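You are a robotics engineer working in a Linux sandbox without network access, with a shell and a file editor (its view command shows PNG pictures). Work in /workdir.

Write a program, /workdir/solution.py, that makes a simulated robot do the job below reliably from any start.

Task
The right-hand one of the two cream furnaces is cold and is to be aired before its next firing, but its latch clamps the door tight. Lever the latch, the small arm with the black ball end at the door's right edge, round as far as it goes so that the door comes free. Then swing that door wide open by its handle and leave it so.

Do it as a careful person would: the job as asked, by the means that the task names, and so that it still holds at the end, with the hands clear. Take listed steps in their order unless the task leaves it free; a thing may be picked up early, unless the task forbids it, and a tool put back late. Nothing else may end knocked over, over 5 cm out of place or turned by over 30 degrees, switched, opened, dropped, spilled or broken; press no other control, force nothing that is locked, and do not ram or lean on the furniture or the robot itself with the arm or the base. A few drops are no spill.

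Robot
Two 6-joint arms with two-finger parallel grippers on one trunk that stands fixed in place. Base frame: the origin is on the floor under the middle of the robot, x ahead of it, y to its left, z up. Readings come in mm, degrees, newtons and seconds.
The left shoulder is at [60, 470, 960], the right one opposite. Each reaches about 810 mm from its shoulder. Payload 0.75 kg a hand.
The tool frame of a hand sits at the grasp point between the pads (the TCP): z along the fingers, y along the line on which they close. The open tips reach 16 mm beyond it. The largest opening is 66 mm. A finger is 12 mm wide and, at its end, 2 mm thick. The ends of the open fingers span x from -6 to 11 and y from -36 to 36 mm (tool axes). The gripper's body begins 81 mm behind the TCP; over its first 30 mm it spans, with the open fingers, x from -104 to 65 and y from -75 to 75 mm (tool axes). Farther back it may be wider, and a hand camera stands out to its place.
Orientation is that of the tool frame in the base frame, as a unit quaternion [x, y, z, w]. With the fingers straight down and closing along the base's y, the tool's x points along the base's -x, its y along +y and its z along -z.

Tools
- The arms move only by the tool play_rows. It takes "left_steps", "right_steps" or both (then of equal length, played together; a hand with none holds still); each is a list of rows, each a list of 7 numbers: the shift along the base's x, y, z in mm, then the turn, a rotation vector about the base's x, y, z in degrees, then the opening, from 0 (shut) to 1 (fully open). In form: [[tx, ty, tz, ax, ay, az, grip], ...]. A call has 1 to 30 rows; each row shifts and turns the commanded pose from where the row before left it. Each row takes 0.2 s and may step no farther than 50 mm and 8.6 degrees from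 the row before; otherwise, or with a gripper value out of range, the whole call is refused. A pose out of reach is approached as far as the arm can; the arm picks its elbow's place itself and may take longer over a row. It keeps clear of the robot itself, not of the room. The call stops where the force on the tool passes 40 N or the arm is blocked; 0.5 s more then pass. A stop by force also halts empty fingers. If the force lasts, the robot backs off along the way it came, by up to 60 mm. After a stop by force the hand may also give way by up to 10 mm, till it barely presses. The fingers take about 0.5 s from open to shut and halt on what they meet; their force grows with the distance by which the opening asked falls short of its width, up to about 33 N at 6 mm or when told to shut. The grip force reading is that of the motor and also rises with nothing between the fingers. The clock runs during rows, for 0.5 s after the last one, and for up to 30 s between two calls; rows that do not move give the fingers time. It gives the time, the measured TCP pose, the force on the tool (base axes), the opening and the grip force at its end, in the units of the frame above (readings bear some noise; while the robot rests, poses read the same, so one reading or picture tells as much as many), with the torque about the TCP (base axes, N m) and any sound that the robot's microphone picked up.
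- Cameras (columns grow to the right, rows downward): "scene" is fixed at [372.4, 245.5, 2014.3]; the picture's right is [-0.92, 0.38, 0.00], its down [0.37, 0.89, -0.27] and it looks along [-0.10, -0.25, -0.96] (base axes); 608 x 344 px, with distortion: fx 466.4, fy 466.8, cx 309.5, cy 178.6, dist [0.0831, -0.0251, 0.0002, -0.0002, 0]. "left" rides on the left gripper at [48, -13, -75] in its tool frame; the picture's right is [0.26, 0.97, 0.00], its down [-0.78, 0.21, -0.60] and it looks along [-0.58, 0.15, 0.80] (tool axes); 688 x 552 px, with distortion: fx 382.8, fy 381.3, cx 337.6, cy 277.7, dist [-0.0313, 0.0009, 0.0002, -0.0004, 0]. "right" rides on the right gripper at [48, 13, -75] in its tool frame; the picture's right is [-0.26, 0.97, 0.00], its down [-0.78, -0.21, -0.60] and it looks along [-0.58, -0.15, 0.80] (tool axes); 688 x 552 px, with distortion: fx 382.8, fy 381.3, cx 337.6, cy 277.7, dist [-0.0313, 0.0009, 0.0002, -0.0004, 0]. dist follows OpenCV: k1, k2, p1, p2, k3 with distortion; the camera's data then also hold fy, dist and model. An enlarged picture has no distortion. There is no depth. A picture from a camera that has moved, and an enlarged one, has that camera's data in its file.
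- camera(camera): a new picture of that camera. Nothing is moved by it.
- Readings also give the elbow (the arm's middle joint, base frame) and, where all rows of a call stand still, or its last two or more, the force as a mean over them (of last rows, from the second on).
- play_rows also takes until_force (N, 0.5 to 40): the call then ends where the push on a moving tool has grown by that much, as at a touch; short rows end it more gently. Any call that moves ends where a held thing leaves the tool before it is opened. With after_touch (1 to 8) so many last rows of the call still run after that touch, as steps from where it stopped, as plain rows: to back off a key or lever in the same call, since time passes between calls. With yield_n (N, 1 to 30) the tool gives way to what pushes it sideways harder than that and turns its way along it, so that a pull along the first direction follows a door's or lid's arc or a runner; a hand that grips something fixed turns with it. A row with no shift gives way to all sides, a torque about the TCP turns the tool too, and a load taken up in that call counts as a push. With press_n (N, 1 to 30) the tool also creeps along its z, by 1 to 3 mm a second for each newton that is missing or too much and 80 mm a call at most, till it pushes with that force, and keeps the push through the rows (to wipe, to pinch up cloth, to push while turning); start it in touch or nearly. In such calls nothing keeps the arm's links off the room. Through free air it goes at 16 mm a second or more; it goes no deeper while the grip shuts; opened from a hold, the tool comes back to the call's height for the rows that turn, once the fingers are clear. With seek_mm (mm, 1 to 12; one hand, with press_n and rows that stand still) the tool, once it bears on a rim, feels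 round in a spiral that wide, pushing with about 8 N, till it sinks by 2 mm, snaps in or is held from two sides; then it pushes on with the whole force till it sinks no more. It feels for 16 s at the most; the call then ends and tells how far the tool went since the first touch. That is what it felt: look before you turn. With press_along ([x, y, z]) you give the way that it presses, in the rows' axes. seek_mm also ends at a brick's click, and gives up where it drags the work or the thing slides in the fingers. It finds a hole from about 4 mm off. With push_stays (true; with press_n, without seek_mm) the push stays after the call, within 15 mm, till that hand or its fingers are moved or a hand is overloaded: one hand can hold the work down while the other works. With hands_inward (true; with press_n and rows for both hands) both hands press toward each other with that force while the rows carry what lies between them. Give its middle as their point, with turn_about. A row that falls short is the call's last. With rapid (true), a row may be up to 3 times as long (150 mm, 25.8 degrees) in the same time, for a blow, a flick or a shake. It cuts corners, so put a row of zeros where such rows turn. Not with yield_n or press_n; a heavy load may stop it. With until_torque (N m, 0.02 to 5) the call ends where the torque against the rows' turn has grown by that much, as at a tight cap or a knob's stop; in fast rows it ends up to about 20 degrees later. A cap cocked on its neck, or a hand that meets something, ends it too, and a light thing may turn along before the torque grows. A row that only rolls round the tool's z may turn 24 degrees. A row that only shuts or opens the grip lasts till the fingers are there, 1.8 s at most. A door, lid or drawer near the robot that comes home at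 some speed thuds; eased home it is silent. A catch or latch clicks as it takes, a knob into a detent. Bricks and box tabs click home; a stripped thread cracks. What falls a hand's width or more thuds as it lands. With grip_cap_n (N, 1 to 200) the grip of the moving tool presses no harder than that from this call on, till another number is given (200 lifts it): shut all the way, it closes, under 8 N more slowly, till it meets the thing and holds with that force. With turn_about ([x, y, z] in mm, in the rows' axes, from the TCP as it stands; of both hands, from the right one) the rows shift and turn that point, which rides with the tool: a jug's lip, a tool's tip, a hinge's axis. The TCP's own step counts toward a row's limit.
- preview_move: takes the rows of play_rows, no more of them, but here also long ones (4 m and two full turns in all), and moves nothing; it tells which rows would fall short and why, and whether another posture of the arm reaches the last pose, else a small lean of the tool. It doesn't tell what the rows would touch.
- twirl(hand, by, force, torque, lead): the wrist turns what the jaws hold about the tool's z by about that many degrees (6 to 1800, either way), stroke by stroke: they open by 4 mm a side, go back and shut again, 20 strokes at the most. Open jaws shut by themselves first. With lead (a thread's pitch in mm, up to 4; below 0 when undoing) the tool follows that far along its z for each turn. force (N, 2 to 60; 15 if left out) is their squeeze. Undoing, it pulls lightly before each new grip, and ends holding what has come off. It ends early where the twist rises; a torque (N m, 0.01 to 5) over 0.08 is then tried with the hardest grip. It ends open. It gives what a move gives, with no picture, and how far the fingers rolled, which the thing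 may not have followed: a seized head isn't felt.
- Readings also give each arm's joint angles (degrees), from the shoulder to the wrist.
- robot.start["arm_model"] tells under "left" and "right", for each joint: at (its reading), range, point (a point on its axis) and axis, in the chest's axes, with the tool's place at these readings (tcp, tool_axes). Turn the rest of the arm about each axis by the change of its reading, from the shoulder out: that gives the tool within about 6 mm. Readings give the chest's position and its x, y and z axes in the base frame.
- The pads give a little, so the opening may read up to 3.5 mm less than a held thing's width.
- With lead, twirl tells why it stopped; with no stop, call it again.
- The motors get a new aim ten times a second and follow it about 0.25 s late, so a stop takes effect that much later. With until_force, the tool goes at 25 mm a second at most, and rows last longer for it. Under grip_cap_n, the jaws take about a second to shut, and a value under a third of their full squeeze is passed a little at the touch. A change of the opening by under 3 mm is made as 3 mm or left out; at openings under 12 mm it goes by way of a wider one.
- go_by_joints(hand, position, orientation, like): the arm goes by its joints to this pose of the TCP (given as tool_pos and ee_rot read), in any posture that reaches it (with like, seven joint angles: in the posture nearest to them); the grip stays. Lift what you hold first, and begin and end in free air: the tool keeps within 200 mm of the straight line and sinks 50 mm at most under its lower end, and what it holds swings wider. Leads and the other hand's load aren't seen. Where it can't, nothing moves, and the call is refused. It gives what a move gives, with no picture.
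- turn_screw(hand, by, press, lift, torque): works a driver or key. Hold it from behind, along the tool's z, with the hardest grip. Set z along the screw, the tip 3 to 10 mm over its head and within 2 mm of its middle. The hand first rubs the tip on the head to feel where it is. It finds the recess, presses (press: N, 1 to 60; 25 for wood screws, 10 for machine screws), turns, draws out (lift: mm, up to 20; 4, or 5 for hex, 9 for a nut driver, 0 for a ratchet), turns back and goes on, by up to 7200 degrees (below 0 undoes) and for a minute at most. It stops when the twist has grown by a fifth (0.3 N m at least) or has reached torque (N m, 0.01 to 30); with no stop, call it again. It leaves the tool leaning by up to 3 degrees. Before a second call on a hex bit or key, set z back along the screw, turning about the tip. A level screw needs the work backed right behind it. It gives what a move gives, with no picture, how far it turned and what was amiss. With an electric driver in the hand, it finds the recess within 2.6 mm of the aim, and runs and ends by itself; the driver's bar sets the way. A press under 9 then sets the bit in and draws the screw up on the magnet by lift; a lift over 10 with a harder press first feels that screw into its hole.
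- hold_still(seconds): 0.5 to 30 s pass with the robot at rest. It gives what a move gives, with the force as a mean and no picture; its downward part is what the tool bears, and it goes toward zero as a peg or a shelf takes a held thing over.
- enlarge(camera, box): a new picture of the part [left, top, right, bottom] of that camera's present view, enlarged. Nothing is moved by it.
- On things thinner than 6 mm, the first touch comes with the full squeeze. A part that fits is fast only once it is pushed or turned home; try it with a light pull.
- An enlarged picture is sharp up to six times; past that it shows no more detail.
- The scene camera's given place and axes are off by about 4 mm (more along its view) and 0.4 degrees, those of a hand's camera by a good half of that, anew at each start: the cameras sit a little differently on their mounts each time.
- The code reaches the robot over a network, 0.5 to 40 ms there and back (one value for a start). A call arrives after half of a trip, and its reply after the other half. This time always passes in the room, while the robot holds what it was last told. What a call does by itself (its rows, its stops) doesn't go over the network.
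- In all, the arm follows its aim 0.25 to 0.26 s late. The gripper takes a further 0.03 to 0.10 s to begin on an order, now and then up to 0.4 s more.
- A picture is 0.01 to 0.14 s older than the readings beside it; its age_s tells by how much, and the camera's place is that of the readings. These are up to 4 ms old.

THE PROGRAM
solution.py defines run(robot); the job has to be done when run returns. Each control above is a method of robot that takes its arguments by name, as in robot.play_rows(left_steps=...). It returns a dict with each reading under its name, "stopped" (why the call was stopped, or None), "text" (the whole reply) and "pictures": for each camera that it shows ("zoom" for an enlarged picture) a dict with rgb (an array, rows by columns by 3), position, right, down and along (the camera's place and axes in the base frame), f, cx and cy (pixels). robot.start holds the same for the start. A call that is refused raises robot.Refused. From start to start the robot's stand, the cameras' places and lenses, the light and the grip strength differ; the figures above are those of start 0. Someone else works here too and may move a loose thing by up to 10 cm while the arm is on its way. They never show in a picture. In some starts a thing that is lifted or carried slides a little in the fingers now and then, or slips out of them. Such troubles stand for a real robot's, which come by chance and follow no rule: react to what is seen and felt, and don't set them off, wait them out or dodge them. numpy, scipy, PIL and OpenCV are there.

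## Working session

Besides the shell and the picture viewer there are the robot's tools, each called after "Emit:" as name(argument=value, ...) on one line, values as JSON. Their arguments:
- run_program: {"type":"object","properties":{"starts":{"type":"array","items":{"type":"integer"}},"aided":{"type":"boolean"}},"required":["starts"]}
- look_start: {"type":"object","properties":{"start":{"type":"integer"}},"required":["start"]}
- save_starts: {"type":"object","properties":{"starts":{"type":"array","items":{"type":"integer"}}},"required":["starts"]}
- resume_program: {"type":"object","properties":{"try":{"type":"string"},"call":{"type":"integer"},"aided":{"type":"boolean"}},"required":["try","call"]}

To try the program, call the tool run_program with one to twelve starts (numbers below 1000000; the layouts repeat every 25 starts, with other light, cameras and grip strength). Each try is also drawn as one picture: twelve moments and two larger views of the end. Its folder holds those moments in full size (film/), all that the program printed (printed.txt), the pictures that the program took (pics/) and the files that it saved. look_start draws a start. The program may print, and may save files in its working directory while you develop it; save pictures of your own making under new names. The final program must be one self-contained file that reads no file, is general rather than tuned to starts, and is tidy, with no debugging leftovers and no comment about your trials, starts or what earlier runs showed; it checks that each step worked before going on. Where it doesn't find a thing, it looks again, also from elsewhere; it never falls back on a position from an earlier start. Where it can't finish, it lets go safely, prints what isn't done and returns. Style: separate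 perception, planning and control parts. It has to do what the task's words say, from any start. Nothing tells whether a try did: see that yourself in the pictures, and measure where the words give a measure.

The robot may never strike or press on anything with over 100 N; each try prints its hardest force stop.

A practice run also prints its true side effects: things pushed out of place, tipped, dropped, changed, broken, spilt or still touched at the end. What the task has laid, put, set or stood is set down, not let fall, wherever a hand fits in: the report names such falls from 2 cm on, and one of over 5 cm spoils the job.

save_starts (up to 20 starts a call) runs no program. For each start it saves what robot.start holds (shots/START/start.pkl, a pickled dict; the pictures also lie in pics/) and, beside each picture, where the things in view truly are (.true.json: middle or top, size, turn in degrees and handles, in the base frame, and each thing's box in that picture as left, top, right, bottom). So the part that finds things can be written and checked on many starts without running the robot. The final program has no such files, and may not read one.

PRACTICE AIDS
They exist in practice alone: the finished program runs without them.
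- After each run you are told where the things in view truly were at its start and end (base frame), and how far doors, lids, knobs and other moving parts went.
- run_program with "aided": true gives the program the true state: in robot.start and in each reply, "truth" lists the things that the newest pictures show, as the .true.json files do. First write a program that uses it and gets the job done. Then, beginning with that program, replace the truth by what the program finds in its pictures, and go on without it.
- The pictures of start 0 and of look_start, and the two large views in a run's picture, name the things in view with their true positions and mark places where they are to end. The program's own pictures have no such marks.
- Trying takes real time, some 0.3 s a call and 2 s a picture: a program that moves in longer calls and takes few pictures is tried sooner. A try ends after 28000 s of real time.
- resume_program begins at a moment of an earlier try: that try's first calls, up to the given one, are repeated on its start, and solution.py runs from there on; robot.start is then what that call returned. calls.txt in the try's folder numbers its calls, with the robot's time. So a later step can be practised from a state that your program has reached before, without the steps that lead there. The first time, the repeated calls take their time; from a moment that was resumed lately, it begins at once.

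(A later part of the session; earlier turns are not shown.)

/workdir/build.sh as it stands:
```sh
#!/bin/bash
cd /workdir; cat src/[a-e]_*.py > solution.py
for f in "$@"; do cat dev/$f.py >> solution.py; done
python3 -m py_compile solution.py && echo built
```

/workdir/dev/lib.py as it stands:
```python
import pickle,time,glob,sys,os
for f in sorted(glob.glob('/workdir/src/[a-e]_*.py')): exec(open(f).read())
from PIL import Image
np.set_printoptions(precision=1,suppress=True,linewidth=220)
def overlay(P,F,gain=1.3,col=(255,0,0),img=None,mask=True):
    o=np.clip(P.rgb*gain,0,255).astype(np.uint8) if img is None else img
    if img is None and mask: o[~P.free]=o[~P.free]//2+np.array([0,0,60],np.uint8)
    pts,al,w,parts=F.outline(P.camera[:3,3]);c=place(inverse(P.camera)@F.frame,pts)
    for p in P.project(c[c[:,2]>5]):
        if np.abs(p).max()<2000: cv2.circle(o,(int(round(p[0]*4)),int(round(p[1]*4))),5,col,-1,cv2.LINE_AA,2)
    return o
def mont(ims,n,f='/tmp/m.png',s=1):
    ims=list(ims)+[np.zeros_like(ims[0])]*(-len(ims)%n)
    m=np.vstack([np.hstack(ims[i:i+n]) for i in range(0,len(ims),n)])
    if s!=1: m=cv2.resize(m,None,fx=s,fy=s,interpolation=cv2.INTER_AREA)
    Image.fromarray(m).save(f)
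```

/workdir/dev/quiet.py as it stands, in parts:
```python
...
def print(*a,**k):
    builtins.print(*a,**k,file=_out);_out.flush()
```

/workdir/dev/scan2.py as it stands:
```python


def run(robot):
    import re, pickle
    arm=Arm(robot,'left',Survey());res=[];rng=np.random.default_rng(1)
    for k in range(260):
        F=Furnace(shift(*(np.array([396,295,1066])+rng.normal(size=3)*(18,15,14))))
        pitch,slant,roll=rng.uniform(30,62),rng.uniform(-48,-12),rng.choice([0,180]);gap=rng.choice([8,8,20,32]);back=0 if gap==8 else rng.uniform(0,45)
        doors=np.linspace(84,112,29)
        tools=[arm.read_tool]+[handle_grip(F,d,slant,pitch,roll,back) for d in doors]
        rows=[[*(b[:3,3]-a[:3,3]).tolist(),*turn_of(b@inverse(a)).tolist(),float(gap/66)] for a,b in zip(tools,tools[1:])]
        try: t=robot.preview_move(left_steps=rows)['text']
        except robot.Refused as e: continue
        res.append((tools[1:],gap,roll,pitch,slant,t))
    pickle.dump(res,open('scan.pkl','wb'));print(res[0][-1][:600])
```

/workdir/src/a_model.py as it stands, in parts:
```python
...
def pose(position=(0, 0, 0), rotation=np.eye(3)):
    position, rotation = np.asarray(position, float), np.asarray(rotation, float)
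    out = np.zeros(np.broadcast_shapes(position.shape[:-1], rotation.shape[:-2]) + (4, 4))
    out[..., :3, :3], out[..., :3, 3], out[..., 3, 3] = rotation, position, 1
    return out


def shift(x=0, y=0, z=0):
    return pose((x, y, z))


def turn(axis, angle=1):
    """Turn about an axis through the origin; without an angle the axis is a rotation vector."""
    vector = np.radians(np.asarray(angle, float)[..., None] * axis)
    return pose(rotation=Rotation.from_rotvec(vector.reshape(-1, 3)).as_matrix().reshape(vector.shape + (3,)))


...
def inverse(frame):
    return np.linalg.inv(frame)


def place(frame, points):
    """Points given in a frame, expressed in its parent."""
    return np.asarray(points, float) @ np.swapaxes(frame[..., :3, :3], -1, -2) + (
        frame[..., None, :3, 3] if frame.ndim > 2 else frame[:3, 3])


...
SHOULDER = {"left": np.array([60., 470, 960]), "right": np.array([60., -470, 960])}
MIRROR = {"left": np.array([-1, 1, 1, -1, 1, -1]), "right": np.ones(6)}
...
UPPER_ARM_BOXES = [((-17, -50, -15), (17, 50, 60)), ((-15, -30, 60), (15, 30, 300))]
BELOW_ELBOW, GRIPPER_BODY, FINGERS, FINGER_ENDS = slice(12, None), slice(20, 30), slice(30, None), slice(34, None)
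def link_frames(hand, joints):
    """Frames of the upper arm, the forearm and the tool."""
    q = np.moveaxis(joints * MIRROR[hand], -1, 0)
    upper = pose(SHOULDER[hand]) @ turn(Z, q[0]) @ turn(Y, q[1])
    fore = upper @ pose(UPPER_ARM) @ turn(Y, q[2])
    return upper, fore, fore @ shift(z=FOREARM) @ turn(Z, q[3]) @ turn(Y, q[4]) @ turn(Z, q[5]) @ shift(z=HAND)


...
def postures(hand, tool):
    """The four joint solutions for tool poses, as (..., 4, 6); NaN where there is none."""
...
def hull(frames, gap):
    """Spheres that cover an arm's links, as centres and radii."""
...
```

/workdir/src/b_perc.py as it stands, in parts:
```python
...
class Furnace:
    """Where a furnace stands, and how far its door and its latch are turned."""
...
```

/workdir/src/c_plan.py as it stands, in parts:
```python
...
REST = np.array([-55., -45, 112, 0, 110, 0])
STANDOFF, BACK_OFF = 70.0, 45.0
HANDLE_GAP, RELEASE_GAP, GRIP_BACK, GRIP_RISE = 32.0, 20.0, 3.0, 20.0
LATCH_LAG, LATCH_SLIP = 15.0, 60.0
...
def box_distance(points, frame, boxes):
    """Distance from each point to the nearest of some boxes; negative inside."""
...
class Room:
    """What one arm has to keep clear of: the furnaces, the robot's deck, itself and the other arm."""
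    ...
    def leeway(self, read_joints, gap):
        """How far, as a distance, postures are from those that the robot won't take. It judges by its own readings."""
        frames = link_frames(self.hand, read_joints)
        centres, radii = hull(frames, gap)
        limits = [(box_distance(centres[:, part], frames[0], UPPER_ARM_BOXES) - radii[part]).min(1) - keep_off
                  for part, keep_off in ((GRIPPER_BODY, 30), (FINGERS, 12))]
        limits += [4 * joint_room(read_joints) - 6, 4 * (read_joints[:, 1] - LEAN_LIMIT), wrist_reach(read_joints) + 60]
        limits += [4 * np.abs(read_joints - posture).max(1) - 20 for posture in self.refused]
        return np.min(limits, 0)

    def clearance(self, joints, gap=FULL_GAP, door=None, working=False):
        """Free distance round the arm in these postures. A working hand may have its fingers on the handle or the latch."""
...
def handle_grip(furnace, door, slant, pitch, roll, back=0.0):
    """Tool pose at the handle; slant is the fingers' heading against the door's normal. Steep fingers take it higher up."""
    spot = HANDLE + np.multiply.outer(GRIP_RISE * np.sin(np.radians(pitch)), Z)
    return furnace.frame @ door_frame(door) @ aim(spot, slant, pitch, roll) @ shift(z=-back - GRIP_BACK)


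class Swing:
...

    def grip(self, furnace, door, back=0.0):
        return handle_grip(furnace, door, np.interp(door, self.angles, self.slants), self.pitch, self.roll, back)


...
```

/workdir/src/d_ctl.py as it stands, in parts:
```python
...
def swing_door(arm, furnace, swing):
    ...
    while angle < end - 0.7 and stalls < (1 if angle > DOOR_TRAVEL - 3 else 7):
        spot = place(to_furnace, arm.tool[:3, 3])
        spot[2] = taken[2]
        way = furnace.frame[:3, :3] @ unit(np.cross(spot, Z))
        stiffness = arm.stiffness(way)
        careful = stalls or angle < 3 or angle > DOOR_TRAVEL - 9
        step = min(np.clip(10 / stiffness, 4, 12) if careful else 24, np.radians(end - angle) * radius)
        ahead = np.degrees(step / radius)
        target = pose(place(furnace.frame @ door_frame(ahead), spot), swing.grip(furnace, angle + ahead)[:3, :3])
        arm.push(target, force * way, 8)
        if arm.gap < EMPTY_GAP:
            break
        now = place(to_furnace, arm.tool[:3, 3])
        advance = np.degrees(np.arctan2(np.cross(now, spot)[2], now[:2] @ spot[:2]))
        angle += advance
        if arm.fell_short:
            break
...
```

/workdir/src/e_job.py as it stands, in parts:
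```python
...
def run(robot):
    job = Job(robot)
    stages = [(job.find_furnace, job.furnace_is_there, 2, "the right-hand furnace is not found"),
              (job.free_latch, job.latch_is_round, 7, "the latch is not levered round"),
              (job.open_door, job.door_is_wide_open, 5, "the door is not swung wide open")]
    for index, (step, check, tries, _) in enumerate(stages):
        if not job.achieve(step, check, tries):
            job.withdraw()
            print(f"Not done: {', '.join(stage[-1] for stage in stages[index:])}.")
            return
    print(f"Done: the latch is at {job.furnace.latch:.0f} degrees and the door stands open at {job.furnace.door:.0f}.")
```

Emit:
run_program(starts=[2], aided=true)

```text
start 2: the program ran to its end; ended at 1 s after 260 calls; force stops 0; side effects: furnace2 latch was not taken as far as it goes; furnace2 door was not taken as far as it goes; picture: runs/031_start2/film.png
truly, at the start (base frame, mm): right furnace latch middle [352.0, -81.0, 1066.0], turned to -0.0 degrees (shut 0.0, open 120.0); right furnace door middle [396.0, 108.0, 1073.0], turned to 0.0 degrees (shut 0.0, open 110.0); left furnace latch middle [352.0, 453.0, 1066.0], turned to -0.0 degrees (shut 0.0, open 120.0); left furnace door middle [396.0, 642.0, 1073.0], turned to 0.0 degrees (shut 0.0, open 110.0)
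truly, at the end (base frame, mm): right furnace latch middle [352.0, -81.0, 1066.0], turned to -0.0 degrees (shut 0.0, open 120.0); right furnace door middle [396.0, 108.0, 1073.0], turned to 0.0 degrees (shut 0.0, open 110.0); left furnace latch middle [352.0, 453.0, 1066.0], turned to -0.0 degrees (shut 0.0, open 120.0); left furnace door middle [396.0, 642.0, 1073.0], turned to 0.0 degrees (shut 0.0, open 110.0)
truly, parts that move: right furnace latch turns from 0 (shut) to 120 (open) degrees: -0 at the start, -0 to -0 on the way, -0 at the end; right furnace door turns from 0 (shut) to 110 (open) degrees: 0 at the start, 0 to 0 on the way, 0 at the end; left furnace latch turns from 0 (shut) to 120 (open) degrees: -0 at the start, -0 to -0 on the way, -0 at the end; left furnace door turns from 0 (shut) to 110 (open) degrees: 0 at the start, 0 to 0 on the way, 0 at the end
left hand would fall short: row 12, 13, 14, 15, 16, 17, 18, 19, 20, 21, 22, 23, 24, 25, 26, 27, 28, 29 (row 12: the arm would meet the robot's body; short by 5.0 mm and 1.0 degrees; another posture of the arm reaches the last pose)
```

```bash
cd /workdir && ./build.sh hooks && cat > dev/explore11.py <<'E'
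exec(open('/workdir/dev/lib.py').read())
import re
D=[]
for tools,gap,roll,pitch,slant,t in pickle.load(open('runs/031_start2/scan.pkl','rb')):
    m=re.search(r'\(row (\d+): ([^;]*); short by (\S+) mm',t)
    if not m or 'body' not in m.group(2) or int(m.group(1))<3: continue
    i=int(m.group(1))-1;a,b=tools[i-1],tools[i];L=np.linalg.norm(b[:3,3]-a[:3,3]);s=np.clip(1-float(m.group(3))/L,0,1)
    qa,qb=postures('left',a)[0],postures('left',b)[0];D.append((qa+s*(qb-qa),gap,roll,pitch,slant,float(m.group(3))))
Q=np.array([d[0] for d in D]);M=np.array([d[1:] for d in D]);print(len(Q),np.unique(M[:,4],return_counts=True))
up,fo,to=link_frames('left',Q);rel=inverse(up)@to
c,r=hull((up,fo,to),6);b=box_distance(c,pose(),[((0,0,0),(1,1,1))]);loc=place(inverse(up),np.zeros((1,3)))
dd=np.array([box_distance(c[i],up[i],UPPER_ARM_BOXES)-r for i in range(len(Q))])
f=dd[:,FINGERS].min(1);bd=dd[:,GRIPPER_BODY].min(1)
for g in (8,20,32):
  for ro in (0,180):
    k=(M[:,0]==g)&(M[:,1]==ro);print(g,ro,k.sum(),'fing',np.percentile(f[k],[5,25,50,75,95]),'body',np.percentile(bd[k],[5,50]))
pickle.dump((Q,M),open('/tmp/guard.pkl','wb'))
j1=pose(SHOULDER['left'])@turn(Z,Q[:,0]*MIRROR['left'][0])
for name,fr in (('upper',up),('j1',j1),('base',pose(SHOULDER['left'])[None])):
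    rel=inverse(fr)@to
    def seg(v):
        s=np.linspace(0,1,60)[:,None]
        A=place(rel,np.array([0,0,min(v[0],30)])*(1-s)+np.array([0,0,-150])*s)
        p,q=v[1:4],v[4:7];t=np.clip((A-p)@(q-p)/((q-p)@(q-p)),0,1)
        return np.r_[np.linalg.norm(A-p-t[...,None]*(q-p),axis=-1).min(1)-v[7]-v[8]*M[:,0],.003*v[1:7],.02*v[0]]
    out=[]
    for k in range(12):
        r=least_squares(seg,np.array([0,0,0,0,0,0,50,70.,0])+np.random.default_rng(k).normal(size=9)*(10,25,25,25,35,35,35,5,0),loss='soft_l1');out.append((r.cost,r.x.round(1),np.percentile(np.abs(r.fun[:len(Q)]),[50,75,90,97])))
    for o in sorted(out,key=lambda o:o[0])[:2]: print(name,*o)
E
python3 dev/explore11.py
```

```text
built
179 (array([3., 4., 5., 6., 7., 8., 9.]), array([13, 30, 19, 25, 38, 40, 14]))
8 0 48 fing [28.5 36.7 42.4 44.9 46.9] body [25.2 56.4]
8 180 53 fing [23.3 34.  38.3 42.4 45.6] body [16.5 58.9]
20 0 17 fing [28.7 39.8 44.7 46.4 48. ] body [39.1 67.7]
20 180 19 fing [17.9 30.7 37.9 40.2 44.5] body [13.8 59.1]
32 0 20 fing [32.8 39.8 43.7 45.6 49. ] body [35.3 62.9]
32 180 22 fing [21.6 30.  36.1 40.8 42.3] body [40.6 67.5]
upper 255.98192443104935 [-98.8 109.5 -51.5  -0.9 189.9 -19.4  62.7   4.4  -0. ] [1.6 2.7 3.8 8. ]
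upper 511.58029397984023 [-57.4 102.9 -23.3  26.2  -0.    0.    0.   37.    0. ] [3.  5.1 7.  9.7]
j1 428.48461797358766 [-66.  -18.2  -2.7  40.   37.1   1.5  65.9  76.9   0. ] [2.6 4.  6.6 9.8]
j1 428.48502999809034 [-66.  -18.2  -2.7  40.   37.2   1.5  66.   76.9   0. ] [2.6 4.  6.6 9.8]
base 508.2798940358938 [-51.3  27.3 -42.3  43.3  35.4 -11.   66.7  59.8   0. ] [3.1 5.5 7.5 9.6]
base 508.53990536170204 [-51.1  27.8 -41.2  44.3  35.4 -10.8  66.7  59.8   0. ] [3.1 5.5 7.4 9.6]
```

```bash
cd /workdir && head -5 runs/026_start2/calls.txt | cut -c1-150; cp runs/031_start2/scan.pkl /tmp/scan66.pkl; sed -i "s/^    for k in range(260):/    arm.set_opening(8.0)\n    for k in range(260):/; s/gap=rng.choice(\[8,8,20,32\]);back=0 if gap==8 else rng.uniform(0,45)/gap=8;back=0/" dev/scan2.py && ./build.sh scan2
```

```text
1 1.2 s go_by_joints
2 2.5 s go_by_joints
3 3.7 s go_by_joints
4 4.9 s go_by_joints
5 6.2 s go_by_joints
built
```

Emit:
run_program(starts=[2], aided=true)

```text
start 2: the program ran to its end; ended at 3 s after 261 calls; force stops 0; side effects: furnace2 latch was not taken as far as it goes; furnace2 door was not taken as far as it goes; picture: runs/032_start2/film.png
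truly, at the start (base frame, mm): right furnace latch middle [352.0, -81.0, 1066.0], turned to -0.0 degrees (shut 0.0, open 120.0); right furnace door middle [396.0, 108.0, 1073.0], turned to 0.0 degrees (shut 0.0, open 110.0); left furnace latch middle [352.0, 453.0, 1066.0], turned to -0.0 degrees (shut 0.0, open 120.0); left furnace door middle [396.0, 642.0, 1073.0], turned to 0.0 degrees (shut 0.0, open 110.0)
truly, at the end (base frame, mm): right furnace latch middle [352.0, -81.0, 1066.0], turned to -0.0 degrees (shut 0.0, open 120.0); right furnace door middle [396.0, 108.0, 1073.0], turned to 0.0 degrees (shut 0.0, open 110.0); left furnace latch middle [352.0, 453.0, 1066.0], turned to -0.0 degrees (shut 0.0, open 120.0); left furnace door middle [396.0, 642.0, 1073.0], turned to 0.0 degrees (shut 0.0, open 110.0)
truly, parts that move: right furnace latch turns from 0 (shut) to 120 (open) degrees: -0 at the start, -0 to -0 on the way, -0 at the end; right furnace door turns from 0 (shut) to 110 (open) degrees: 0 at the start, 0 to 0 on the way, 0 at the end; left furnace latch turns from 0 (shut) to 120 (open) degrees: -0 at the start, -0 to -0 on the way, -0 at the end; left furnace door turns from 0 (shut) to 110 (open) degrees: 0 at the start, 0 to 0 on the way, 0 at the end
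left hand would fall short: row 17, 18, 19, 20, 21, 22, 23, 24, 25, 26, 27, 28, 29 (row 17: the arm would meet the robot's body; short by 5.0 mm and 1.0 degrees; another posture of the arm reaches the last pose)
```

```bash
cd /workdir && ./build.sh hooks && cat > dev/explore11.py <<'E'
exec(open('/workdir/dev/lib.py').read())
import re
D=[]
for f,G in (('runs/031_start2/scan.pkl',66),('runs/032_start2/scan.pkl',8)):
  for tools,gap,roll,pitch,slant,t in pickle.load(open(f,'rb')):
    m=re.search(r'\(row (\d+): ([^;]*); short by (\S+) mm',t)
    if not m or 'body' not in m.group(2) or int(m.group(1))<3: continue
    i=int(m.group(1))-1;a,b=tools[i-1],tools[i];L=np.linalg.norm(b[:3,3]-a[:3,3]);s=1-float(m.group(3))/L
    qa,qb=postures('left',a)[0],postures('left',b)[0];D.append((qa+s*(qb-qa),G,roll,pitch,slant,float(m.group(3))))
Q=np.array([d[0] for d in D]);M=np.array([d[1:] for d in D]);print(len(Q))
C=[];J=[];dd=[]
for q,m in zip(Q,M):
    fr=link_frames('left',q);c,r=hull(fr,m[0]);C.append(place(inverse(fr[0]),c));dd.append(box_distance(c,fr[0],UPPER_ARM_BOXES)-r)
    J.append(place(inverse(pose(SHOULDER['left'])@turn(Z,-q[0])),c))
C,J,dd=map(np.array,(C,J,dd));f=dd[:,FINGERS].min(1);bd=dd[:,GRIPPER_BODY].min(1)
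for g in (8,66):
  for lo,hi in ((30,38),(38,46),(46,54),(54,62)):
   for ro in (0,180):
    k=(M[:,0]==g)&(M[:,1]==ro)&(M[:,2]>lo)&(M[:,2]<hi)&(bd>40)
    if k.any(): print(g,lo,ro,k.sum(),'fing',np.percentile(f[k],[5,25,50,75,95]))
pickle.dump((Q,M),open('/tmp/guard.pkl','wb'))
k=bd>40
def box(p,lo,hi):
    d=np.maximum(lo-p,p-hi);return np.linalg.norm(np.maximum(d,0),axis=-1)+np.minimum(d.max(-1),0)
def res(v):
    lo=np.array([-17,-v[0],v[1]]);hi=np.array([v[2],v[0],v[3]])
    rr=np.repeat([18,18,v[4],v[5],v[6]],2)
    a=(box(C[k][:,FINGERS],lo,hi)-rr).min(1)
    b=(box(C[k][:,FINGERS],np.array([-15,-v[7],60]),np.array([v[8],v[7],300]))-rr).min(1)
    return np.r_[np.minimum(a,b)-v[9],.03*(v-v0)]
v0=np.array([50,-15,17,60,14,9,5,30,15,18.])
out=[]
for s in range(15):
    r=least_squares(res,v0+np.random.default_rng(s).normal(size=10)*(8,15,8,15,3,3,3,8,8,4),loss='soft_l1');out.append((r.cost,r.x,np.percentile(np.abs(r.fun[:k.sum()]),[50,75,90,97])))
for o in sorted(out,key=lambda o:o[0])[:4]: print(*o)
print('now',np.percentile(np.abs(res(v0)[:k.sum()]),[50,75,90,97]))
E
python3 dev/explore11.py
```

```text
built
360
8 30 0 8 fing [18.9 20.1 21.5 22.6 23.6]
8 30 180 8 fing [17.2 18.4 19.1 20.  21.4]
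8 38 0 12 fing [17.4 19.  21.3 23.2 24.8]
8 38 180 24 fing [14.8 19.  20.  21.9 25.5]
8 46 0 26 fing [19.2 22.2 22.9 24.2 26.7]
8 46 180 19 fing [16.  19.4 20.3 22.6 24.9]
8 54 0 15 fing [16.1 20.7 22.6 24.4 25.8]
8 54 180 30 fing [ 9.  16.7 19.4 20.3 23.4]
66 30 0 11 fing [16.8 20.2 22.6 25.4 26.5]
66 30 180 7 fing [15.4 18.8 20.3 22.4 24.1]
66 38 0 15 fing [18.4 19.9 22.9 26.2 28.1]
66 38 180 17 fing [11.5 14.7 18.9 22.2 22.8]
66 46 0 17 fing [18.  21.4 23.4 24.8 25.6]
66 46 180 26 fing [ 8.8 13.9 17.9 22.2 24.9]
66 54 0 24 fing [16.8 22.5 24.3 24.9 26.2]
66 54 180 30 fing [15.  18.4 19.3 21.3 23.4]
315.2533319967938 [38.1 37.5  6.9 41.4 12.7  5.7  2.1  8.3 -9.7 39.8] [1.5 2.4 3.4 4.2]
315.2602896984631 [38.  37.6  6.7 41.3 12.7  5.7  2.1  3.7 -5.8 40. ] [1.5 2.4 3.3 4.2]
408.6154303508962 [ 43.3 -16.7  11.2  45.4  12.7   4.9   0.6 -15.2  24.1  33.1] [1.5 2.7 4.4 5.9]
408.7692489535542 [ 44.6 -17.1  11.6  46.   12.6   5.    0.5 -14.4  24.8  32.1] [1.5 2.6 4.4 6.2]
now [3.9 5.8 7.3 9.6]
```

```bash
cd /workdir && cat > dev/explore12.py <<'E'
exec(open('/workdir/dev/lib.py').read())
cases=[(Furnace(shift(399,290.7,1062.4)@turn(Z,-0.6),84,120),np.array([-1.4,-0.4,0.4,7,-1.3,1.8])),(Furnace(shift(396,295,1065),84,120),np.zeros(6))]
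doors=np.arange(86,110,.5)
for F,off in cases:
  room=Room('left',F,REST,off,[])
  slants=np.r_[-48:49:12,60:131:12]
  print('slant   ',*['%7d'%s for s in slants])
  for roll in (180,0):
   for pitch in (-20,0,20,30,40,48,55,62,70):
    T=np.array([[handle_grip(F,d,s,pitch,roll) for s in slants] for d in doors]);q=postures('left',T)
    ok=np.array([room.clearance(q[i],6,d,True)>10 for i,d in enumerate(doors)])
    best=np.where(ok,doors[:,None,None],0).max(0)
    print('%3d %3d '%(roll,pitch),*['%5.1f/%d'%(b.max(),b.argmax()) if b.max() else '      .' for b in best])
E
python3 dev/explore12.py
```

```text
slant        -48     -36     -24     -12       0      12      24      36      48      60      72      84      96     108     120
180 -20        .       .       .       .       .       .       .       .       .       .       .       .       .       .       .
180   0        .       .       .       .       .       .       .       .       .       .       .       .       .       .       .
180  20        .       .       .       .       .       .       .       .       .       .  89.0/0  92.5/0       .       .       .
180  30        .       .       .       .       .       .       .       .  87.0/0  90.5/0  94.0/0  98.0/0       .       .       .
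180  40   92.0/0  90.0/0       .       .       .       .       .  87.0/0  95.0/0  92.0/0  95.5/0       .       .       .       .
180  48        .  92.5/0  91.0/0       .       .       .  87.0/0  88.5/0  91.0/0  94.0/0       .       .       .       .       .
180  55        .  94.0/0  93.5/0  92.5/0       .  87.0/1  90.0/0  91.5/0       .       .       .       .       .       .       .
180  62        .       .       .       .       .       .       .       .       .       .       .       .       .       .       .
180  70        .       .       .       .       .       .       .       .       .       .       .       .       .       .       .
  0 -20        .       .       .       .       .       .       .       .       .       .       .       .       .       .       .
  0   0        .       .       .       .       .       .       .       .       .       .  90.0/0  93.0/0       .       .       .
  0  20        .       .       .       .       .       .       .       .       .  89.0/0  93.0/0  97.0/0       .       .       .
  0  30        .       .       .       .       .       .       .       .  87.0/0  90.5/0  94.0/0  98.0/0       .       .       .
  0  40   92.0/0  90.0/0       .       .       .       .       .  87.0/0  95.0/0  92.0/0       .       .       .       .       .
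  0  48        .       .       .       .       .       .       .       .       .       .       .       .       .       .       .
  0  55        .       .       .       .       .       .       .       .       .       .       .       .       .       .       .
  0  62        .       .       .       .       .       .       .       .       .       .       .       .       .       .       .
  0  70        .       .       .       .       .       .       .       .       .       .       .       .       .       .       .
slant        -48     -36     -24     -12       0      12      24      36      48      60      72      84      96     108     120
180 -20        .       .       .       .       .       .       .       .       .       .       .       .       .       .       .
180   0        .       .       .       .       .       .       .       .       .       .       .       .       .       .       .
180  20        .       .       .       .       .       .       .       .       .  86.0/0  89.5/0  93.0/0       .       .       .
180  30        .       .       .       .       .       .       .       .  87.5/0  91.0/0  94.5/0  96.0/0       .       .       .
180  40   96.0/0  93.5/0       .       .       .       .       .  87.0/0  89.5/0  92.5/0  96.0/0       .       .       .       .
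180  48        .  96.5/0  94.0/0       .       .       .  86.5/0  88.0/0  91.0/0  94.5/0       .       .       .       .       .
180  55        .  98.0/0  96.5/0  95.0/0       .  89.0/0  89.5/0  91.0/0       .       .       .       .       .       .       .
180  62        .       .       .       .       .       .       .       .       .       .       .       .       .       .       .
180  70        .       .       .       .       .       .       .       .       .       .       .       .       .       .       .
  0 -20        .       .       .       .       .       .       .       .       .       .       .       .       .       .       .
  0   0        .       .       .       .       .       .       .       .       .       .  90.0/0  93.5/0       .       .       .
  0  20        .       .       .       .       .       .       .       .       .  89.0/0  93.5/0  95.0/0       .       .       .
  0  30        .       .       .       .       .       .       .       .  87.5/0  91.0/0  94.5/0  96.0/0       .       .       .
  0  40   96.0/0  93.5/0       .       .       .       .       .  87.0/0  89.5/0  92.5/0       .       .       .       .       .
  0  48        .       .       .       .       .       .       .       .       .       .       .       .       .       .       .
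  0  55        .       .       .       .       .       .       .       .       .       .       .       .       .       .       .
  0  62        .       .       .       .       .       .       .       .       .       .       .       .       .       .       .
  0  70        .       .       .       .       .       .       .       .       .       .       .       .       .       .       .
```

```bash
cd /workdir && python3 - <<'E'
import re
p='src/c_plan.py';s=open(p).read()
s=s.replace("GRIP_BACK, GRIP_RISE = 32.0, 20.0, 3.0, 20.0","GRIP_BACK, GRIP_RISE = 32.0, 20.0, 3.0, 28.0")
s=s.replace("(FINGERS, 12))]","(FINGERS, 8))]")
s=s.replace('''    def grip(self, furnace, door, back=0.0):
        return handle_grip(furnace, door, np.interp(door, self.angles, self.slants), self.pitch, self.roll, back)''','''    def grip(self, furnace, door, back=0.0, lead=0.0):
        """Tool pose at a door angle; the slant may run ahead by a lead, since the soft arm trails its command."""
        return handle_grip(furnace, door, np.interp(door + lead, self.angles, self.slants), self.pitch, self.roll, back)''')
open(p,'w').write(s)
p='src/d_ctl.py';s=open(p).read()
s=s.replace("swing.grip(furnace, angle + ahead)[:3, :3])","swing.grip(furnace, angle + ahead, lead=2)[:3, :3])")
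open(p,'w').write(s)
p='src/e_job.py';s=open(p).read()
s=s.replace("job.latch_is_round, 7,","job.latch_is_round, 10,")
open(p,'w').write(s)
E
./build.sh hooks && (for s in 1 2 3 4; do python3 dev/explore5.py $s CCCCCABD > /tmp/e5_$s.txt 2>&1 & done; wait; cat /tmp/e5_*.txt)
```

```text
built
C [397.4 298.3] [-1.7  0.5  0.2 -2.1  1.   1.1] | 98 p40 r0 s-6>-42 L8 2+1 home2
C [397.2 295.1] [-1.  -0.1 -0.2  2.4  0.1 -0.9] | 82 p40 r0 s3>33 L7 2+1 | 98 p55 r180 s-18>-33 L15 1+1 home1
C [392.9 294. ] [ -0.4   0.6   0.5 -10.8  -3.2  -0.5] | 84 p40 r0 s3>42 L7 2+1 | 94 p55 r180 s-24>-39 L8 2+1 home1
C [394.3 295.9] [ 2.8 -0.6 -0.2  8.2  1.1  2. ] | 85 p40 r0 s3>42 L7 2+1 | 94 p55 r180 s-21>-30 L7 2+1 home1
C [393.9 288.4] [ 0.1 -0.6 -0.3 -0.3 -1.6 -0.3] | 83 p40 r0 s3>33 L7 2+1 | 99 p55 r180 s-18>-39 L15 2+1 home2
A [596.4 245.1] [ 0.8  0.4  0.2 -3.3  1.2 -1.5] | 110 p10 r0 s0>39 L8 2+1 home1
B [549.5 240.7] [-0.  -0.6 -0.2  0.2  0.5 -2.9] | 110 p40 r0 s3>9 L7 2+1 home1
D [591.6 195.8] [ 0.3  0.4 -0.8  1.   2.1 -0.9] | 110 p10 r0 s0>27 L8 2+1 home1
C [396.8 292.9] [-3.2  0.9  0.6 -1.3  1.3  0.8] | 99 p40 r0 s-3>-42 L8 2+1 home2
C [393.8 298.9] [-0.4 -0.4  0.2 -0.4  0.9 -1.8] | 81 p40 r0 s3>30 L7 2+1 | 97 p55 r180 s-18>-33 L15 1+1 home1
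C [396.5 291.4] [ 0.2  0.2  0.2 -4.   1.3  6.2] | 99 p40 r0 s-3>-39 L8 2+1 home2
C [389.4 288.1] [1.1 0.1 0.5 2.9 0.4 0.9] | 83 p40 r0 s3>33 L8 2+1 | 98 p55 r180 s-18>-30 L16 2+1 home1
C [395.3 298.5] [-0.5  0.1  0.9 -3.1 -1.8 -1.7] | 81 p40 r0 s3>30 L7 2+1 | 97 p55 r180 s-18>-39 L16 1+1 home1
A [599.9 244.1] [-2.4  0.6  0.5 -5.7  0.3  3.6] | 110 p10 r0 s0>39 L8 2+1 home1
B [546.4 249. ] [ 0.4 -0.1 -0.4  2.6 -0.3 -0.5] | 110 p40 r0 s3>6 L8 2+1 home1
D [595.6 197.6] [-2.  -1.2  0.6  0.3  2.6 -0. ] | 110 p10 r0 s0>27 L8 2+1 home1
C [404.2 284.8] [-0.7 -0.2 -0.1 -8.1 -0.4 -2.6] | 101 p40 r0 s-6>-42 L8 2+1 home2
C [409.3 295.9] [-0.4 -0.3 -0.5 -1.6  0.8 -0.7] | 99 p40 r0 s-6>-39 L8 2+1 home2
C [399.8 294.2] [ 2.   0.3 -0.3 -0.7  0.9  5.8] | 98 p40 r0 s-6>-42 L8 2+1 home2
C [394.9 294. ] [-1.2 -0.1  0.4  2.3  0.2  2. ] | 82 p40 r0 s3>33 L7 2+1 | 98 p55 r180 s-18>-36 L16 1+1 home2
C [384.7 299.1] [-2.2  0.1  0.4 -1.8 -1.8  0.1] | 83 p40 r0 s3>42 L7 2+1 | 93 p55 r180 s-27>-39 L7 2+1 home1
A [595.8 250.6] [ 0.3  0.6 -0.1 -3.7  1.   1.7] | 110 p10 r0 s0>42 L8 2+1 home1
B [545.1 241.9] [-3.2  0.3  0.2 -6.6  0.1 -2.9] | 110 p40 r0 s3>9 L7 2+1 home1
D [599.  186.9] [ 0.9  0.6 -1.1 -2.   0.6 -1.8] | 110 p10 r0 s0>21 L8 2+1 home1
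C [393.4 294.3] [ 0.9 -0.8 -0.  -2.5  0.3 -4.8] | 82 p40 r0 s3>30 L7 2+1 | 98 p55 r180 s-18>-39 L16 1+1 home2
C [397.  295.9] [ 0.4  0.3 -0.7  9.  -3.3  3.3] | 84 p40 r0 s3>42 L7 2+1 | 93 p55 r180 s-24>-36 L7 2+1 home1
C [394.7 291.5] [-0.9  0.2 -0.1  5.9 -3.1 -0. ] | 84 p40 r0 s3>39 L7 2+1 | 96 p55 r180 s-21>-39 L7 1+1 home1
C [392.4 298.1] [-0.4  0.1 -0.7  3.9  0.3  3. ] | 84 p40 r0 s3>42 L7 2+1 | 95 p55 r180 s-24>-39 L7 2+1 home1
C [399.8 291.1] [-0.3  0.4  0.4 -2.8 -1.  -2.4] | 99 p40 r0 s-6>-39 L8 2+1 home2
A [593.7 244. ] [ 2.7 -0.3 -0.1  1.8 -1.6 -1.1] | 110 p10 r0 s0>36 L8 2+1 home1
B [546.1 248.1] [ 1.8 -0.2  0.1  3.4  1.1  3.2] | 110 p40 r0 s3>12 L7 2+1 home1
D [596.7 194.9] [-1.3  0.6 -0.4 -5.   3.5 -0.4] | 110 p10 r0 s0>30 L8 2+1 home1
```

Emit:
run_program(starts=[17,15,33,45,47,49], aided=true)

```text
start 17: the program ran to its end; ended at 216 s after 182 calls; force stops 0; side effects: none; picture: runs/033_start17/film.png
truly, at the start (base frame, mm): right furnace latch middle [352.0, -81.0, 1066.0], turned to -0.0 degrees (shut 0.0, open 120.0); right furnace door middle [396.0, 108.0, 1073.0], turned to 0.0 degrees (shut 0.0, open 110.0); left furnace latch middle [352.0, 453.0, 1066.0], turned to -0.0 degrees (shut 0.0, open 120.0); left furnace door middle [396.0, 642.0, 1073.0], turned to 0.0 degrees (shut 0.0, open 110.0); right furnace controller start key middle [481.0, 208.0, 1342.0], slid to -0.0 (shut 0.0, open 3.0); right furnace controller stop key middle [481.0, 175.0, 1342.0], slid to -0.0 (shut 0.0, open 3.0)
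truly, at the end (base frame, mm): right furnace latch middle [352.0, -114.0, 1085.0], turned to 120.0 degrees (shut 0.0, open 120.0); right furnace door middle [210.0, 314.0, 1073.0], turned to 95.9 degrees (shut 0.0, open 110.0)
truly, parts that move: right furnace latch turns from 0 (shut) to 120 (open) degrees: -0 at the start, -0 to 120 on the way, 120 at the end; right furnace door turns from 0 (shut) to 110 (open) degrees: 0 at the start, 0 to 95.9 on the way, 95.9 at the end; left furnace latch turns from 0 (shut) to 120 (open) degrees: -0 at the start, -0 to -0 on the way, -0 at the end; left furnace door turns from 0 (shut) to 110 (open) degrees: 0 at the start, 0 to 0 on the way, 0 at the end; right furnace controller start key slides from 0 (shut) to 3 (open) mm: -0 at the start, -0 to -0 on the way, -0 at the end; right furnace controller stop key slides from 0 (shut) to 3 (open) mm: -0 at the start, -0 to -0 on the way, -0 at the end; right furnace controller heat dial turns from 0 (shut) to 120 (open) degrees: 0 at the start, 0 to 0 on the way, 0 at the end; right furnace controller power switch turns from 0 (shut) to 24 (open) degrees: 24 at the start, 24 to 24 on the way, 24 at the end
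Done: the latch is at 119 degrees and the door stands open at 95.

start 15: the program ran to its end; ended at 215 s after 183 calls; force stops 0; side effects: none; picture: runs/033_start15/film.png
truly, at the start (base frame, mm): right furnace latch middle [352.0, -81.0, 1066.0], turned to -0.0 degrees (shut 0.0, open 120.0); right furnace door middle [396.0, 108.0, 1073.0], turned to 0.0 degrees (shut 0.0, open 110.0); left furnace latch middle [352.0, 453.0, 1066.0], turned to -0.0 degrees (shut 0.0, open 120.0); left furnace door middle [396.0, 642.0, 1073.0], turned to 0.0 degrees (shut 0.0, open 110.0); left furnace controller power switch middle [483.0, 499.0, 1367.0], turned to 24.0 degrees (shut 0.0, open 24.0); left furnace controller heat dial middle [474.0, 599.0, 1366.0], turned to 0.0 degrees (shut 0.0, open 120.0); left furnace controller stop key middle [481.0, 709.0, 1342.0], slid to -0.0 (shut 0.0, open 3.0); right furnace controller start key middle [481.0, 208.0, 1342.0], slid to -0.0 (shut 0.0, open 3.0); left furnace controller start key middle [481.0, 742.0, 1342.0], slid to -0.0 (shut 0.0, open 3.0); right furnace controller stop key middle [481.0, 175.0, 1342.0], slid to -0.0 (shut 0.0, open 3.0); left furnace controller middle [644.0, 634.0, 1360.0], turned -90.0 degrees
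truly, at the end (base frame, mm): right furnace latch middle [352.0, -114.0, 1085.0], turned to 120.0 degrees (shut 0.0, open 120.0); right furnace door middle [211.0, 321.0, 1073.0], turned to 98.1 degrees (shut 0.0, open 110.0); left furnace latch middle [352.0, 453.0, 1066.0], turned to -0.0 degrees (shut 0.0, open 120.0); left furnace door middle [396.0, 642.0, 1073.0], turned to 0.0 degrees (shut 0.0, open 110.0); left furnace controller power switch middle [483.0, 499.0, 1367.0], turned to 24.0 degrees (shut 0.0, open 24.0); left furnace controller heat dial middle [474.0, 599.0, 1366.0], turned to 0.0 degrees (shut 0.0, open 120.0); left furnace controller stop key middle [481.0, 709.0, 1342.0], slid to -0.0 (shut 0.0, open 3.0)
truly, parts that move: right furnace latch turns from 0 (shut) to 120 (open) degrees: -0 at the start, -0 to 120 on the way, 120 at the end; right furnace door turns from 0 (shut) to 110 (open) degrees: 0 at the start, 0 to 98.1 on the way, 98.1 at the end; left furnace latch turns from 0 (shut) to 120 (open) degrees: -0 at the start, -0 to -0 on the way, -0 at the end; left furnace door turns from 0 (shut) to 110 (open) degrees: 0 at the start, 0 to 0 on the way, 0 at the end; left furnace controller power switch turns from 0 (shut) to 24 (open) degrees: 24 at the start, 24 to 24 on the way, 24 at the end; left furnace controller heat dial turns from 0 (shut) to 120 (open) degrees: 0 at the start, 0 to 0 on the way, 0 at the end; left furnace controller stop key slides from 0 (shut) to 3 (open) mm: -0 at the start, -0 to -0 on the way, -0 at the end; right furnace controller start key slides from 0 (shut) to 3 (open) mm: -0 at the start, -0 to -0 on the way, -0 at the end
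Done: the latch is at 120 degrees and the door stands open at 97.

start 33: the program ran to its end; ended at 201 s after 168 calls; force stops 0; side effects: none; picture: runs/033_start33/film.png
truly, at the start (base frame, mm): right furnace latch middle [352.0, -81.0, 1066.0], turned to -0.0 degrees (shut 0.0, open 120.0); right furnace door middle [396.0, 108.0, 1073.0], turned to 0.0 degrees (shut 0.0, open 110.0); right furnace controller stop key middle [481.0, 175.0, 1342.0], slid to -0.0 (shut 0.0, open 3.0); right furnace controller start key middle [481.0, 208.0, 1342.0], slid to -0.0 (shut 0.0, open 3.0); right furnace controller heat dial middle [474.0, 65.0, 1366.0], turned to 0.0 degrees (shut 0.0, open 120.0); right furnace controller power switch middle [483.0, -35.0, 1367.0], turned to 24.0 degrees (shut 0.0, open 24.0); left furnace latch middle [352.0, 453.0, 1066.0], turned to -0.0 degrees (shut 0.0, open 120.0); right furnace controller middle [644.0, 100.0, 1360.0], turned -90.0 degrees
truly, at the end (base frame, mm): right furnace latch middle [352.0, -114.0, 1085.0], turned to 120.0 degrees (shut 0.0, open 120.0); right furnace door middle [210.0, 316.0, 1073.0], turned to 96.5 degrees (shut 0.0, open 110.0); left furnace latch middle [352.0, 453.0, 1066.0], turned to -0.0 degrees (shut 0.0, open 120.0); left furnace door middle [396.0, 642.0, 1073.0], turned to 0.0 degrees (shut 0.0, open 110.0); left furnace controller power switch middle [483.0, 499.0, 1367.0], turned to 24.0 degrees (shut 0.0, open 24.0)
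truly, parts that move: right furnace latch turns from 0 (shut) to 120 (open) degrees: -0 at the start, -0 to 120 on the way, 120 at the end; right furnace door turns from 0 (shut) to 110 (open) degrees: 0 at the start, 0 to 96.5 on the way, 96.5 at the end; right furnace controller stop key slides from 0 (shut) to 3 (open) mm: -0 at the start, -0 to -0 on the way, -0 at the end; right furnace controller start key slides from 0 (shut) to 3 (open) mm: -0 at the start, -0 to -0 on the way, -0 at the end; right furnace controller heat dial turns from 0 (shut) to 120 (open) degrees: 0 at the start, 0 to 0 on the way, 0 at the end; right furnace controller power switch turns from 0 (shut) to 24 (open) degrees: 24 at the start, 24 to 24 on the way, 24 at the end; left furnace latch turns from 0 (shut) to 120 (open) degrees: -0 at the start, -0 to -0 on the way, -0 at the end; left furnace controller power switch turns from 0 (shut) to 24 (open) degrees: 24 at the start, 24 to 24 on the way, 24 at the end
Done: the latch is at 121 degrees and the door stands open at 95.

start 45: the program ran to its end; ended at 308 s after 273 calls; force stops 4, the hardest at 40 N; side effects: none; picture: runs/033_start45/film.png
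truly, at the start (base frame, mm): right furnace latch middle [352.0, -81.0, 1066.0], turned to -0.0 degrees (shut 0.0, open 120.0); right furnace door middle [396.0, 108.0, 1073.0], turned to 0.0 degrees (shut 0.0, open 110.0); left furnace latch middle [352.0, 453.0, 1066.0], turned to -0.0 degrees (shut 0.0, open 120.0); left furnace door middle [396.0, 642.0, 1073.0], turned to -0.0 degrees (shut 0.0, open 110.0)
truly, at the end (base frame, mm): right furnace latch middle [352.0, -114.0, 1085.0], turned to 120.0 degrees (shut 0.0, open 120.0); right furnace door middle [211.0, 323.0, 1073.0], turned to 98.5 degrees (shut 0.0, open 110.0); left furnace latch middle [352.0, 453.0, 1066.0], turned to -0.0 degrees (shut 0.0, open 120.0); left furnace door middle [396.0, 642.0, 1073.0], turned to -0.0 degrees (shut 0.0, open 110.0)
truly, parts that move: right furnace latch turns from 0 (shut) to 120 (open) degrees: -0 at the start, -0 to 120 on the way, 120 at the end; right furnace door turns from 0 (shut) to 110 (open) degrees: 0 at the start, 0 to 98.5 on the way, 98.5 at the end; left furnace latch turns from 0 (shut) to 120 (open) degrees: -0 at the start, -0 to -0 on the way, -0 at the end; left furnace door turns from 0 (shut) to 110 (open) degrees: -0 at the start, -0 to -0 on the way, -0 at the end; left furnace controller power switch turns from 0 (shut) to 24 (open) degrees: 24 at the start, 24 to 24 on the way, 24 at the end; right furnace controller start key slides from 0 (shut) to 3 (open) mm: -0 at the start, -0 to -0 on the way, -0 at the end; right furnace controller stop key slides from 0 (shut) to 3 (open) mm: -0 at the start, -0 to -0 on the way, -0 at the end; right furnace controller heat dial turns from 0 (shut) to 120 (open) degrees: 0 at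 the start, 0 to 0 on the way, 0 at the end
Setback: the fingers miss the handle.
Done: the latch is at 120 degrees and the door stands open at 97.

start 47: the program ran to its end; ended at 231 s after 187 calls; force stops 0; side effects: none; picture: runs/033_start47/film.png
truly, at the start (base frame, mm): right furnace latch middle [352.0, -81.0, 1066.0], turned to -0.0 degrees (shut 0.0, open 120.0); right furnace door middle [396.0, 108.0, 1073.0], turned to 0.0 degrees (shut 0.0, open 110.0); left furnace latch middle [352.0, 453.0, 1066.0], turned to -0.0 degrees (shut 0.0, open 120.0)
truly, at the end (base frame, mm): right furnace latch middle [352.0, -114.0, 1085.0], turned to 120.0 degrees (shut 0.0, open 120.0); right furnace door middle [210.0, 320.0, 1073.0], turned to 97.8 degrees (shut 0.0, open 110.0); left furnace latch middle [352.0, 453.0, 1066.0], turned to -0.0 degrees (shut 0.0, open 120.0); left furnace door middle [396.0, 642.0, 1073.0], turned to 0.0 degrees (shut 0.0, open 110.0)
truly, parts that move: right furnace latch turns from 0 (shut) to 120 (open) degrees: -0 at the start, -0 to 120 on the way, 120 at the end; right furnace door turns from 0 (shut) to 110 (open) degrees: 0 at the start, 0 to 97.9 on the way, 97.8 at the end; left furnace latch turns from 0 (shut) to 120 (open) degrees: -0 at the start, -0 to -0 on the way, -0 at the end; left furnace door turns from 0 (shut) to 110 (open) degrees: 0 at the start, 0 to 0 on the way, 0 at the end; right furnace controller power switch turns from 0 (shut) to 24 (open) degrees: 24 at the start, 24 to 24 on the way, 24 at the end; right furnace controller heat dial turns from 0 (shut) to 120 (open) degrees: 0 at the start, 0 to 0 on the way, 0 at the end; left furnace controller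 stop key slides from 0 (shut) to 3 (open) mm: -0 at the start, -0 to -0 on the way, -0 at the end; left furnace controller start key slides from 0 (shut) to 3 (open) mm: -0 at the start, -0 to -0 on the way, -0 at the end
Done: the latch is at 120 degrees and the door stands open at 97.

start 49: the program ran to its end; ended at 209 s after 171 calls; force stops 0; side effects: none; picture: runs/033_start49/film.png
truly, at the start (base frame, mm): right furnace latch middle [352.0, -81.0, 1066.0], turned to -0.0 degrees (shut 0.0, open 120.0); right furnace door middle [396.0, 108.0, 1073.0], turned to 0.0 degrees (shut 0.0, open 110.0); left furnace latch middle [352.0, 453.0, 1066.0], turned to -0.0 degrees (shut 0.0, open 120.0); left furnace door middle [396.0, 642.0, 1073.0], turned to 0.0 degrees (shut 0.0, open 110.0); left furnace controller power switch middle [483.0, 499.0, 1367.0], turned to 24.0 degrees (shut 0.0, open 24.0); left furnace controller heat dial middle [474.0, 599.0, 1366.0], turned to 0.0 degrees (shut 0.0, open 120.0); left furnace controller stop key middle [481.0, 709.0, 1342.0], slid to -0.0 (shut 0.0, open 3.0); right furnace controller start key middle [481.0, 208.0, 1342.0], slid to -0.0 (shut 0.0, open 3.0); left furnace controller start key middle [481.0, 742.0, 1342.0], slid to -0.0 (shut 0.0, open 3.0); right furnace controller stop key middle [481.0, 175.0, 1342.0], slid to -0.0 (shut 0.0, open 3.0); left furnace controller middle [644.0, 634.0, 1360.0], turned -90.0 degrees
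truly, at the end (base frame, mm): right furnace latch middle [352.0, -114.0, 1085.0], turned to 120.0 degrees (shut 0.0, open 120.0); right furnace door middle [210.0, 318.0, 1073.0], turned to 97.0 degrees (shut 0.0, open 110.0); left furnace latch middle [352.0, 453.0, 1066.0], turned to -0.0 degrees (shut 0.0, open 120.0); left furnace door middle [396.0, 642.0, 1073.0], turned to 0.0 degrees (shut 0.0, open 110.0); left furnace controller power switch middle [483.0, 499.0, 1367.0], turned to 24.0 degrees (shut 0.0, open 24.0); left furnace controller heat dial middle [474.0, 599.0, 1366.0], turned to 0.0 degrees (shut 0.0, open 120.0); left furnace controller stop key middle [481.0, 709.0, 1342.0], slid to -0.0 (shut 0.0, open 3.0)
truly, parts that move: right furnace latch turns from 0 (shut) to 120 (open) degrees: -0 at the start, -0 to 120 on the way, 120 at the end; right furnace door turns from 0 (shut) to 110 (open) degrees: 0 at the start, 0 to 97 on the way, 97 at the end; left furnace latch turns from 0 (shut) to 120 (open) degrees: -0 at the start, -0 to -0 on the way, -0 at the end; left furnace door turns from 0 (shut) to 110 (open) degrees: 0 at the start, 0 to 0 on the way, 0 at the end; left furnace controller power switch turns from 0 (shut) to 24 (open) degrees: 24 at the start, 24 to 24 on the way, 24 at the end; left furnace controller heat dial turns from 0 (shut) to 120 (open) degrees: 0 at the start, 0 to 0 on the way, 0 at the end; left furnace controller stop key slides from 0 (shut) to 3 (open) mm: -0 at the start, -0 to -0 on the way, -0 at the end; right furnace controller start key slides from 0 (shut) to 3 (open) mm: -0 at the start, -0 to -0 on the way, -0 at the end
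Done: the latch is at 120 degrees and the door stands open at 95.
```

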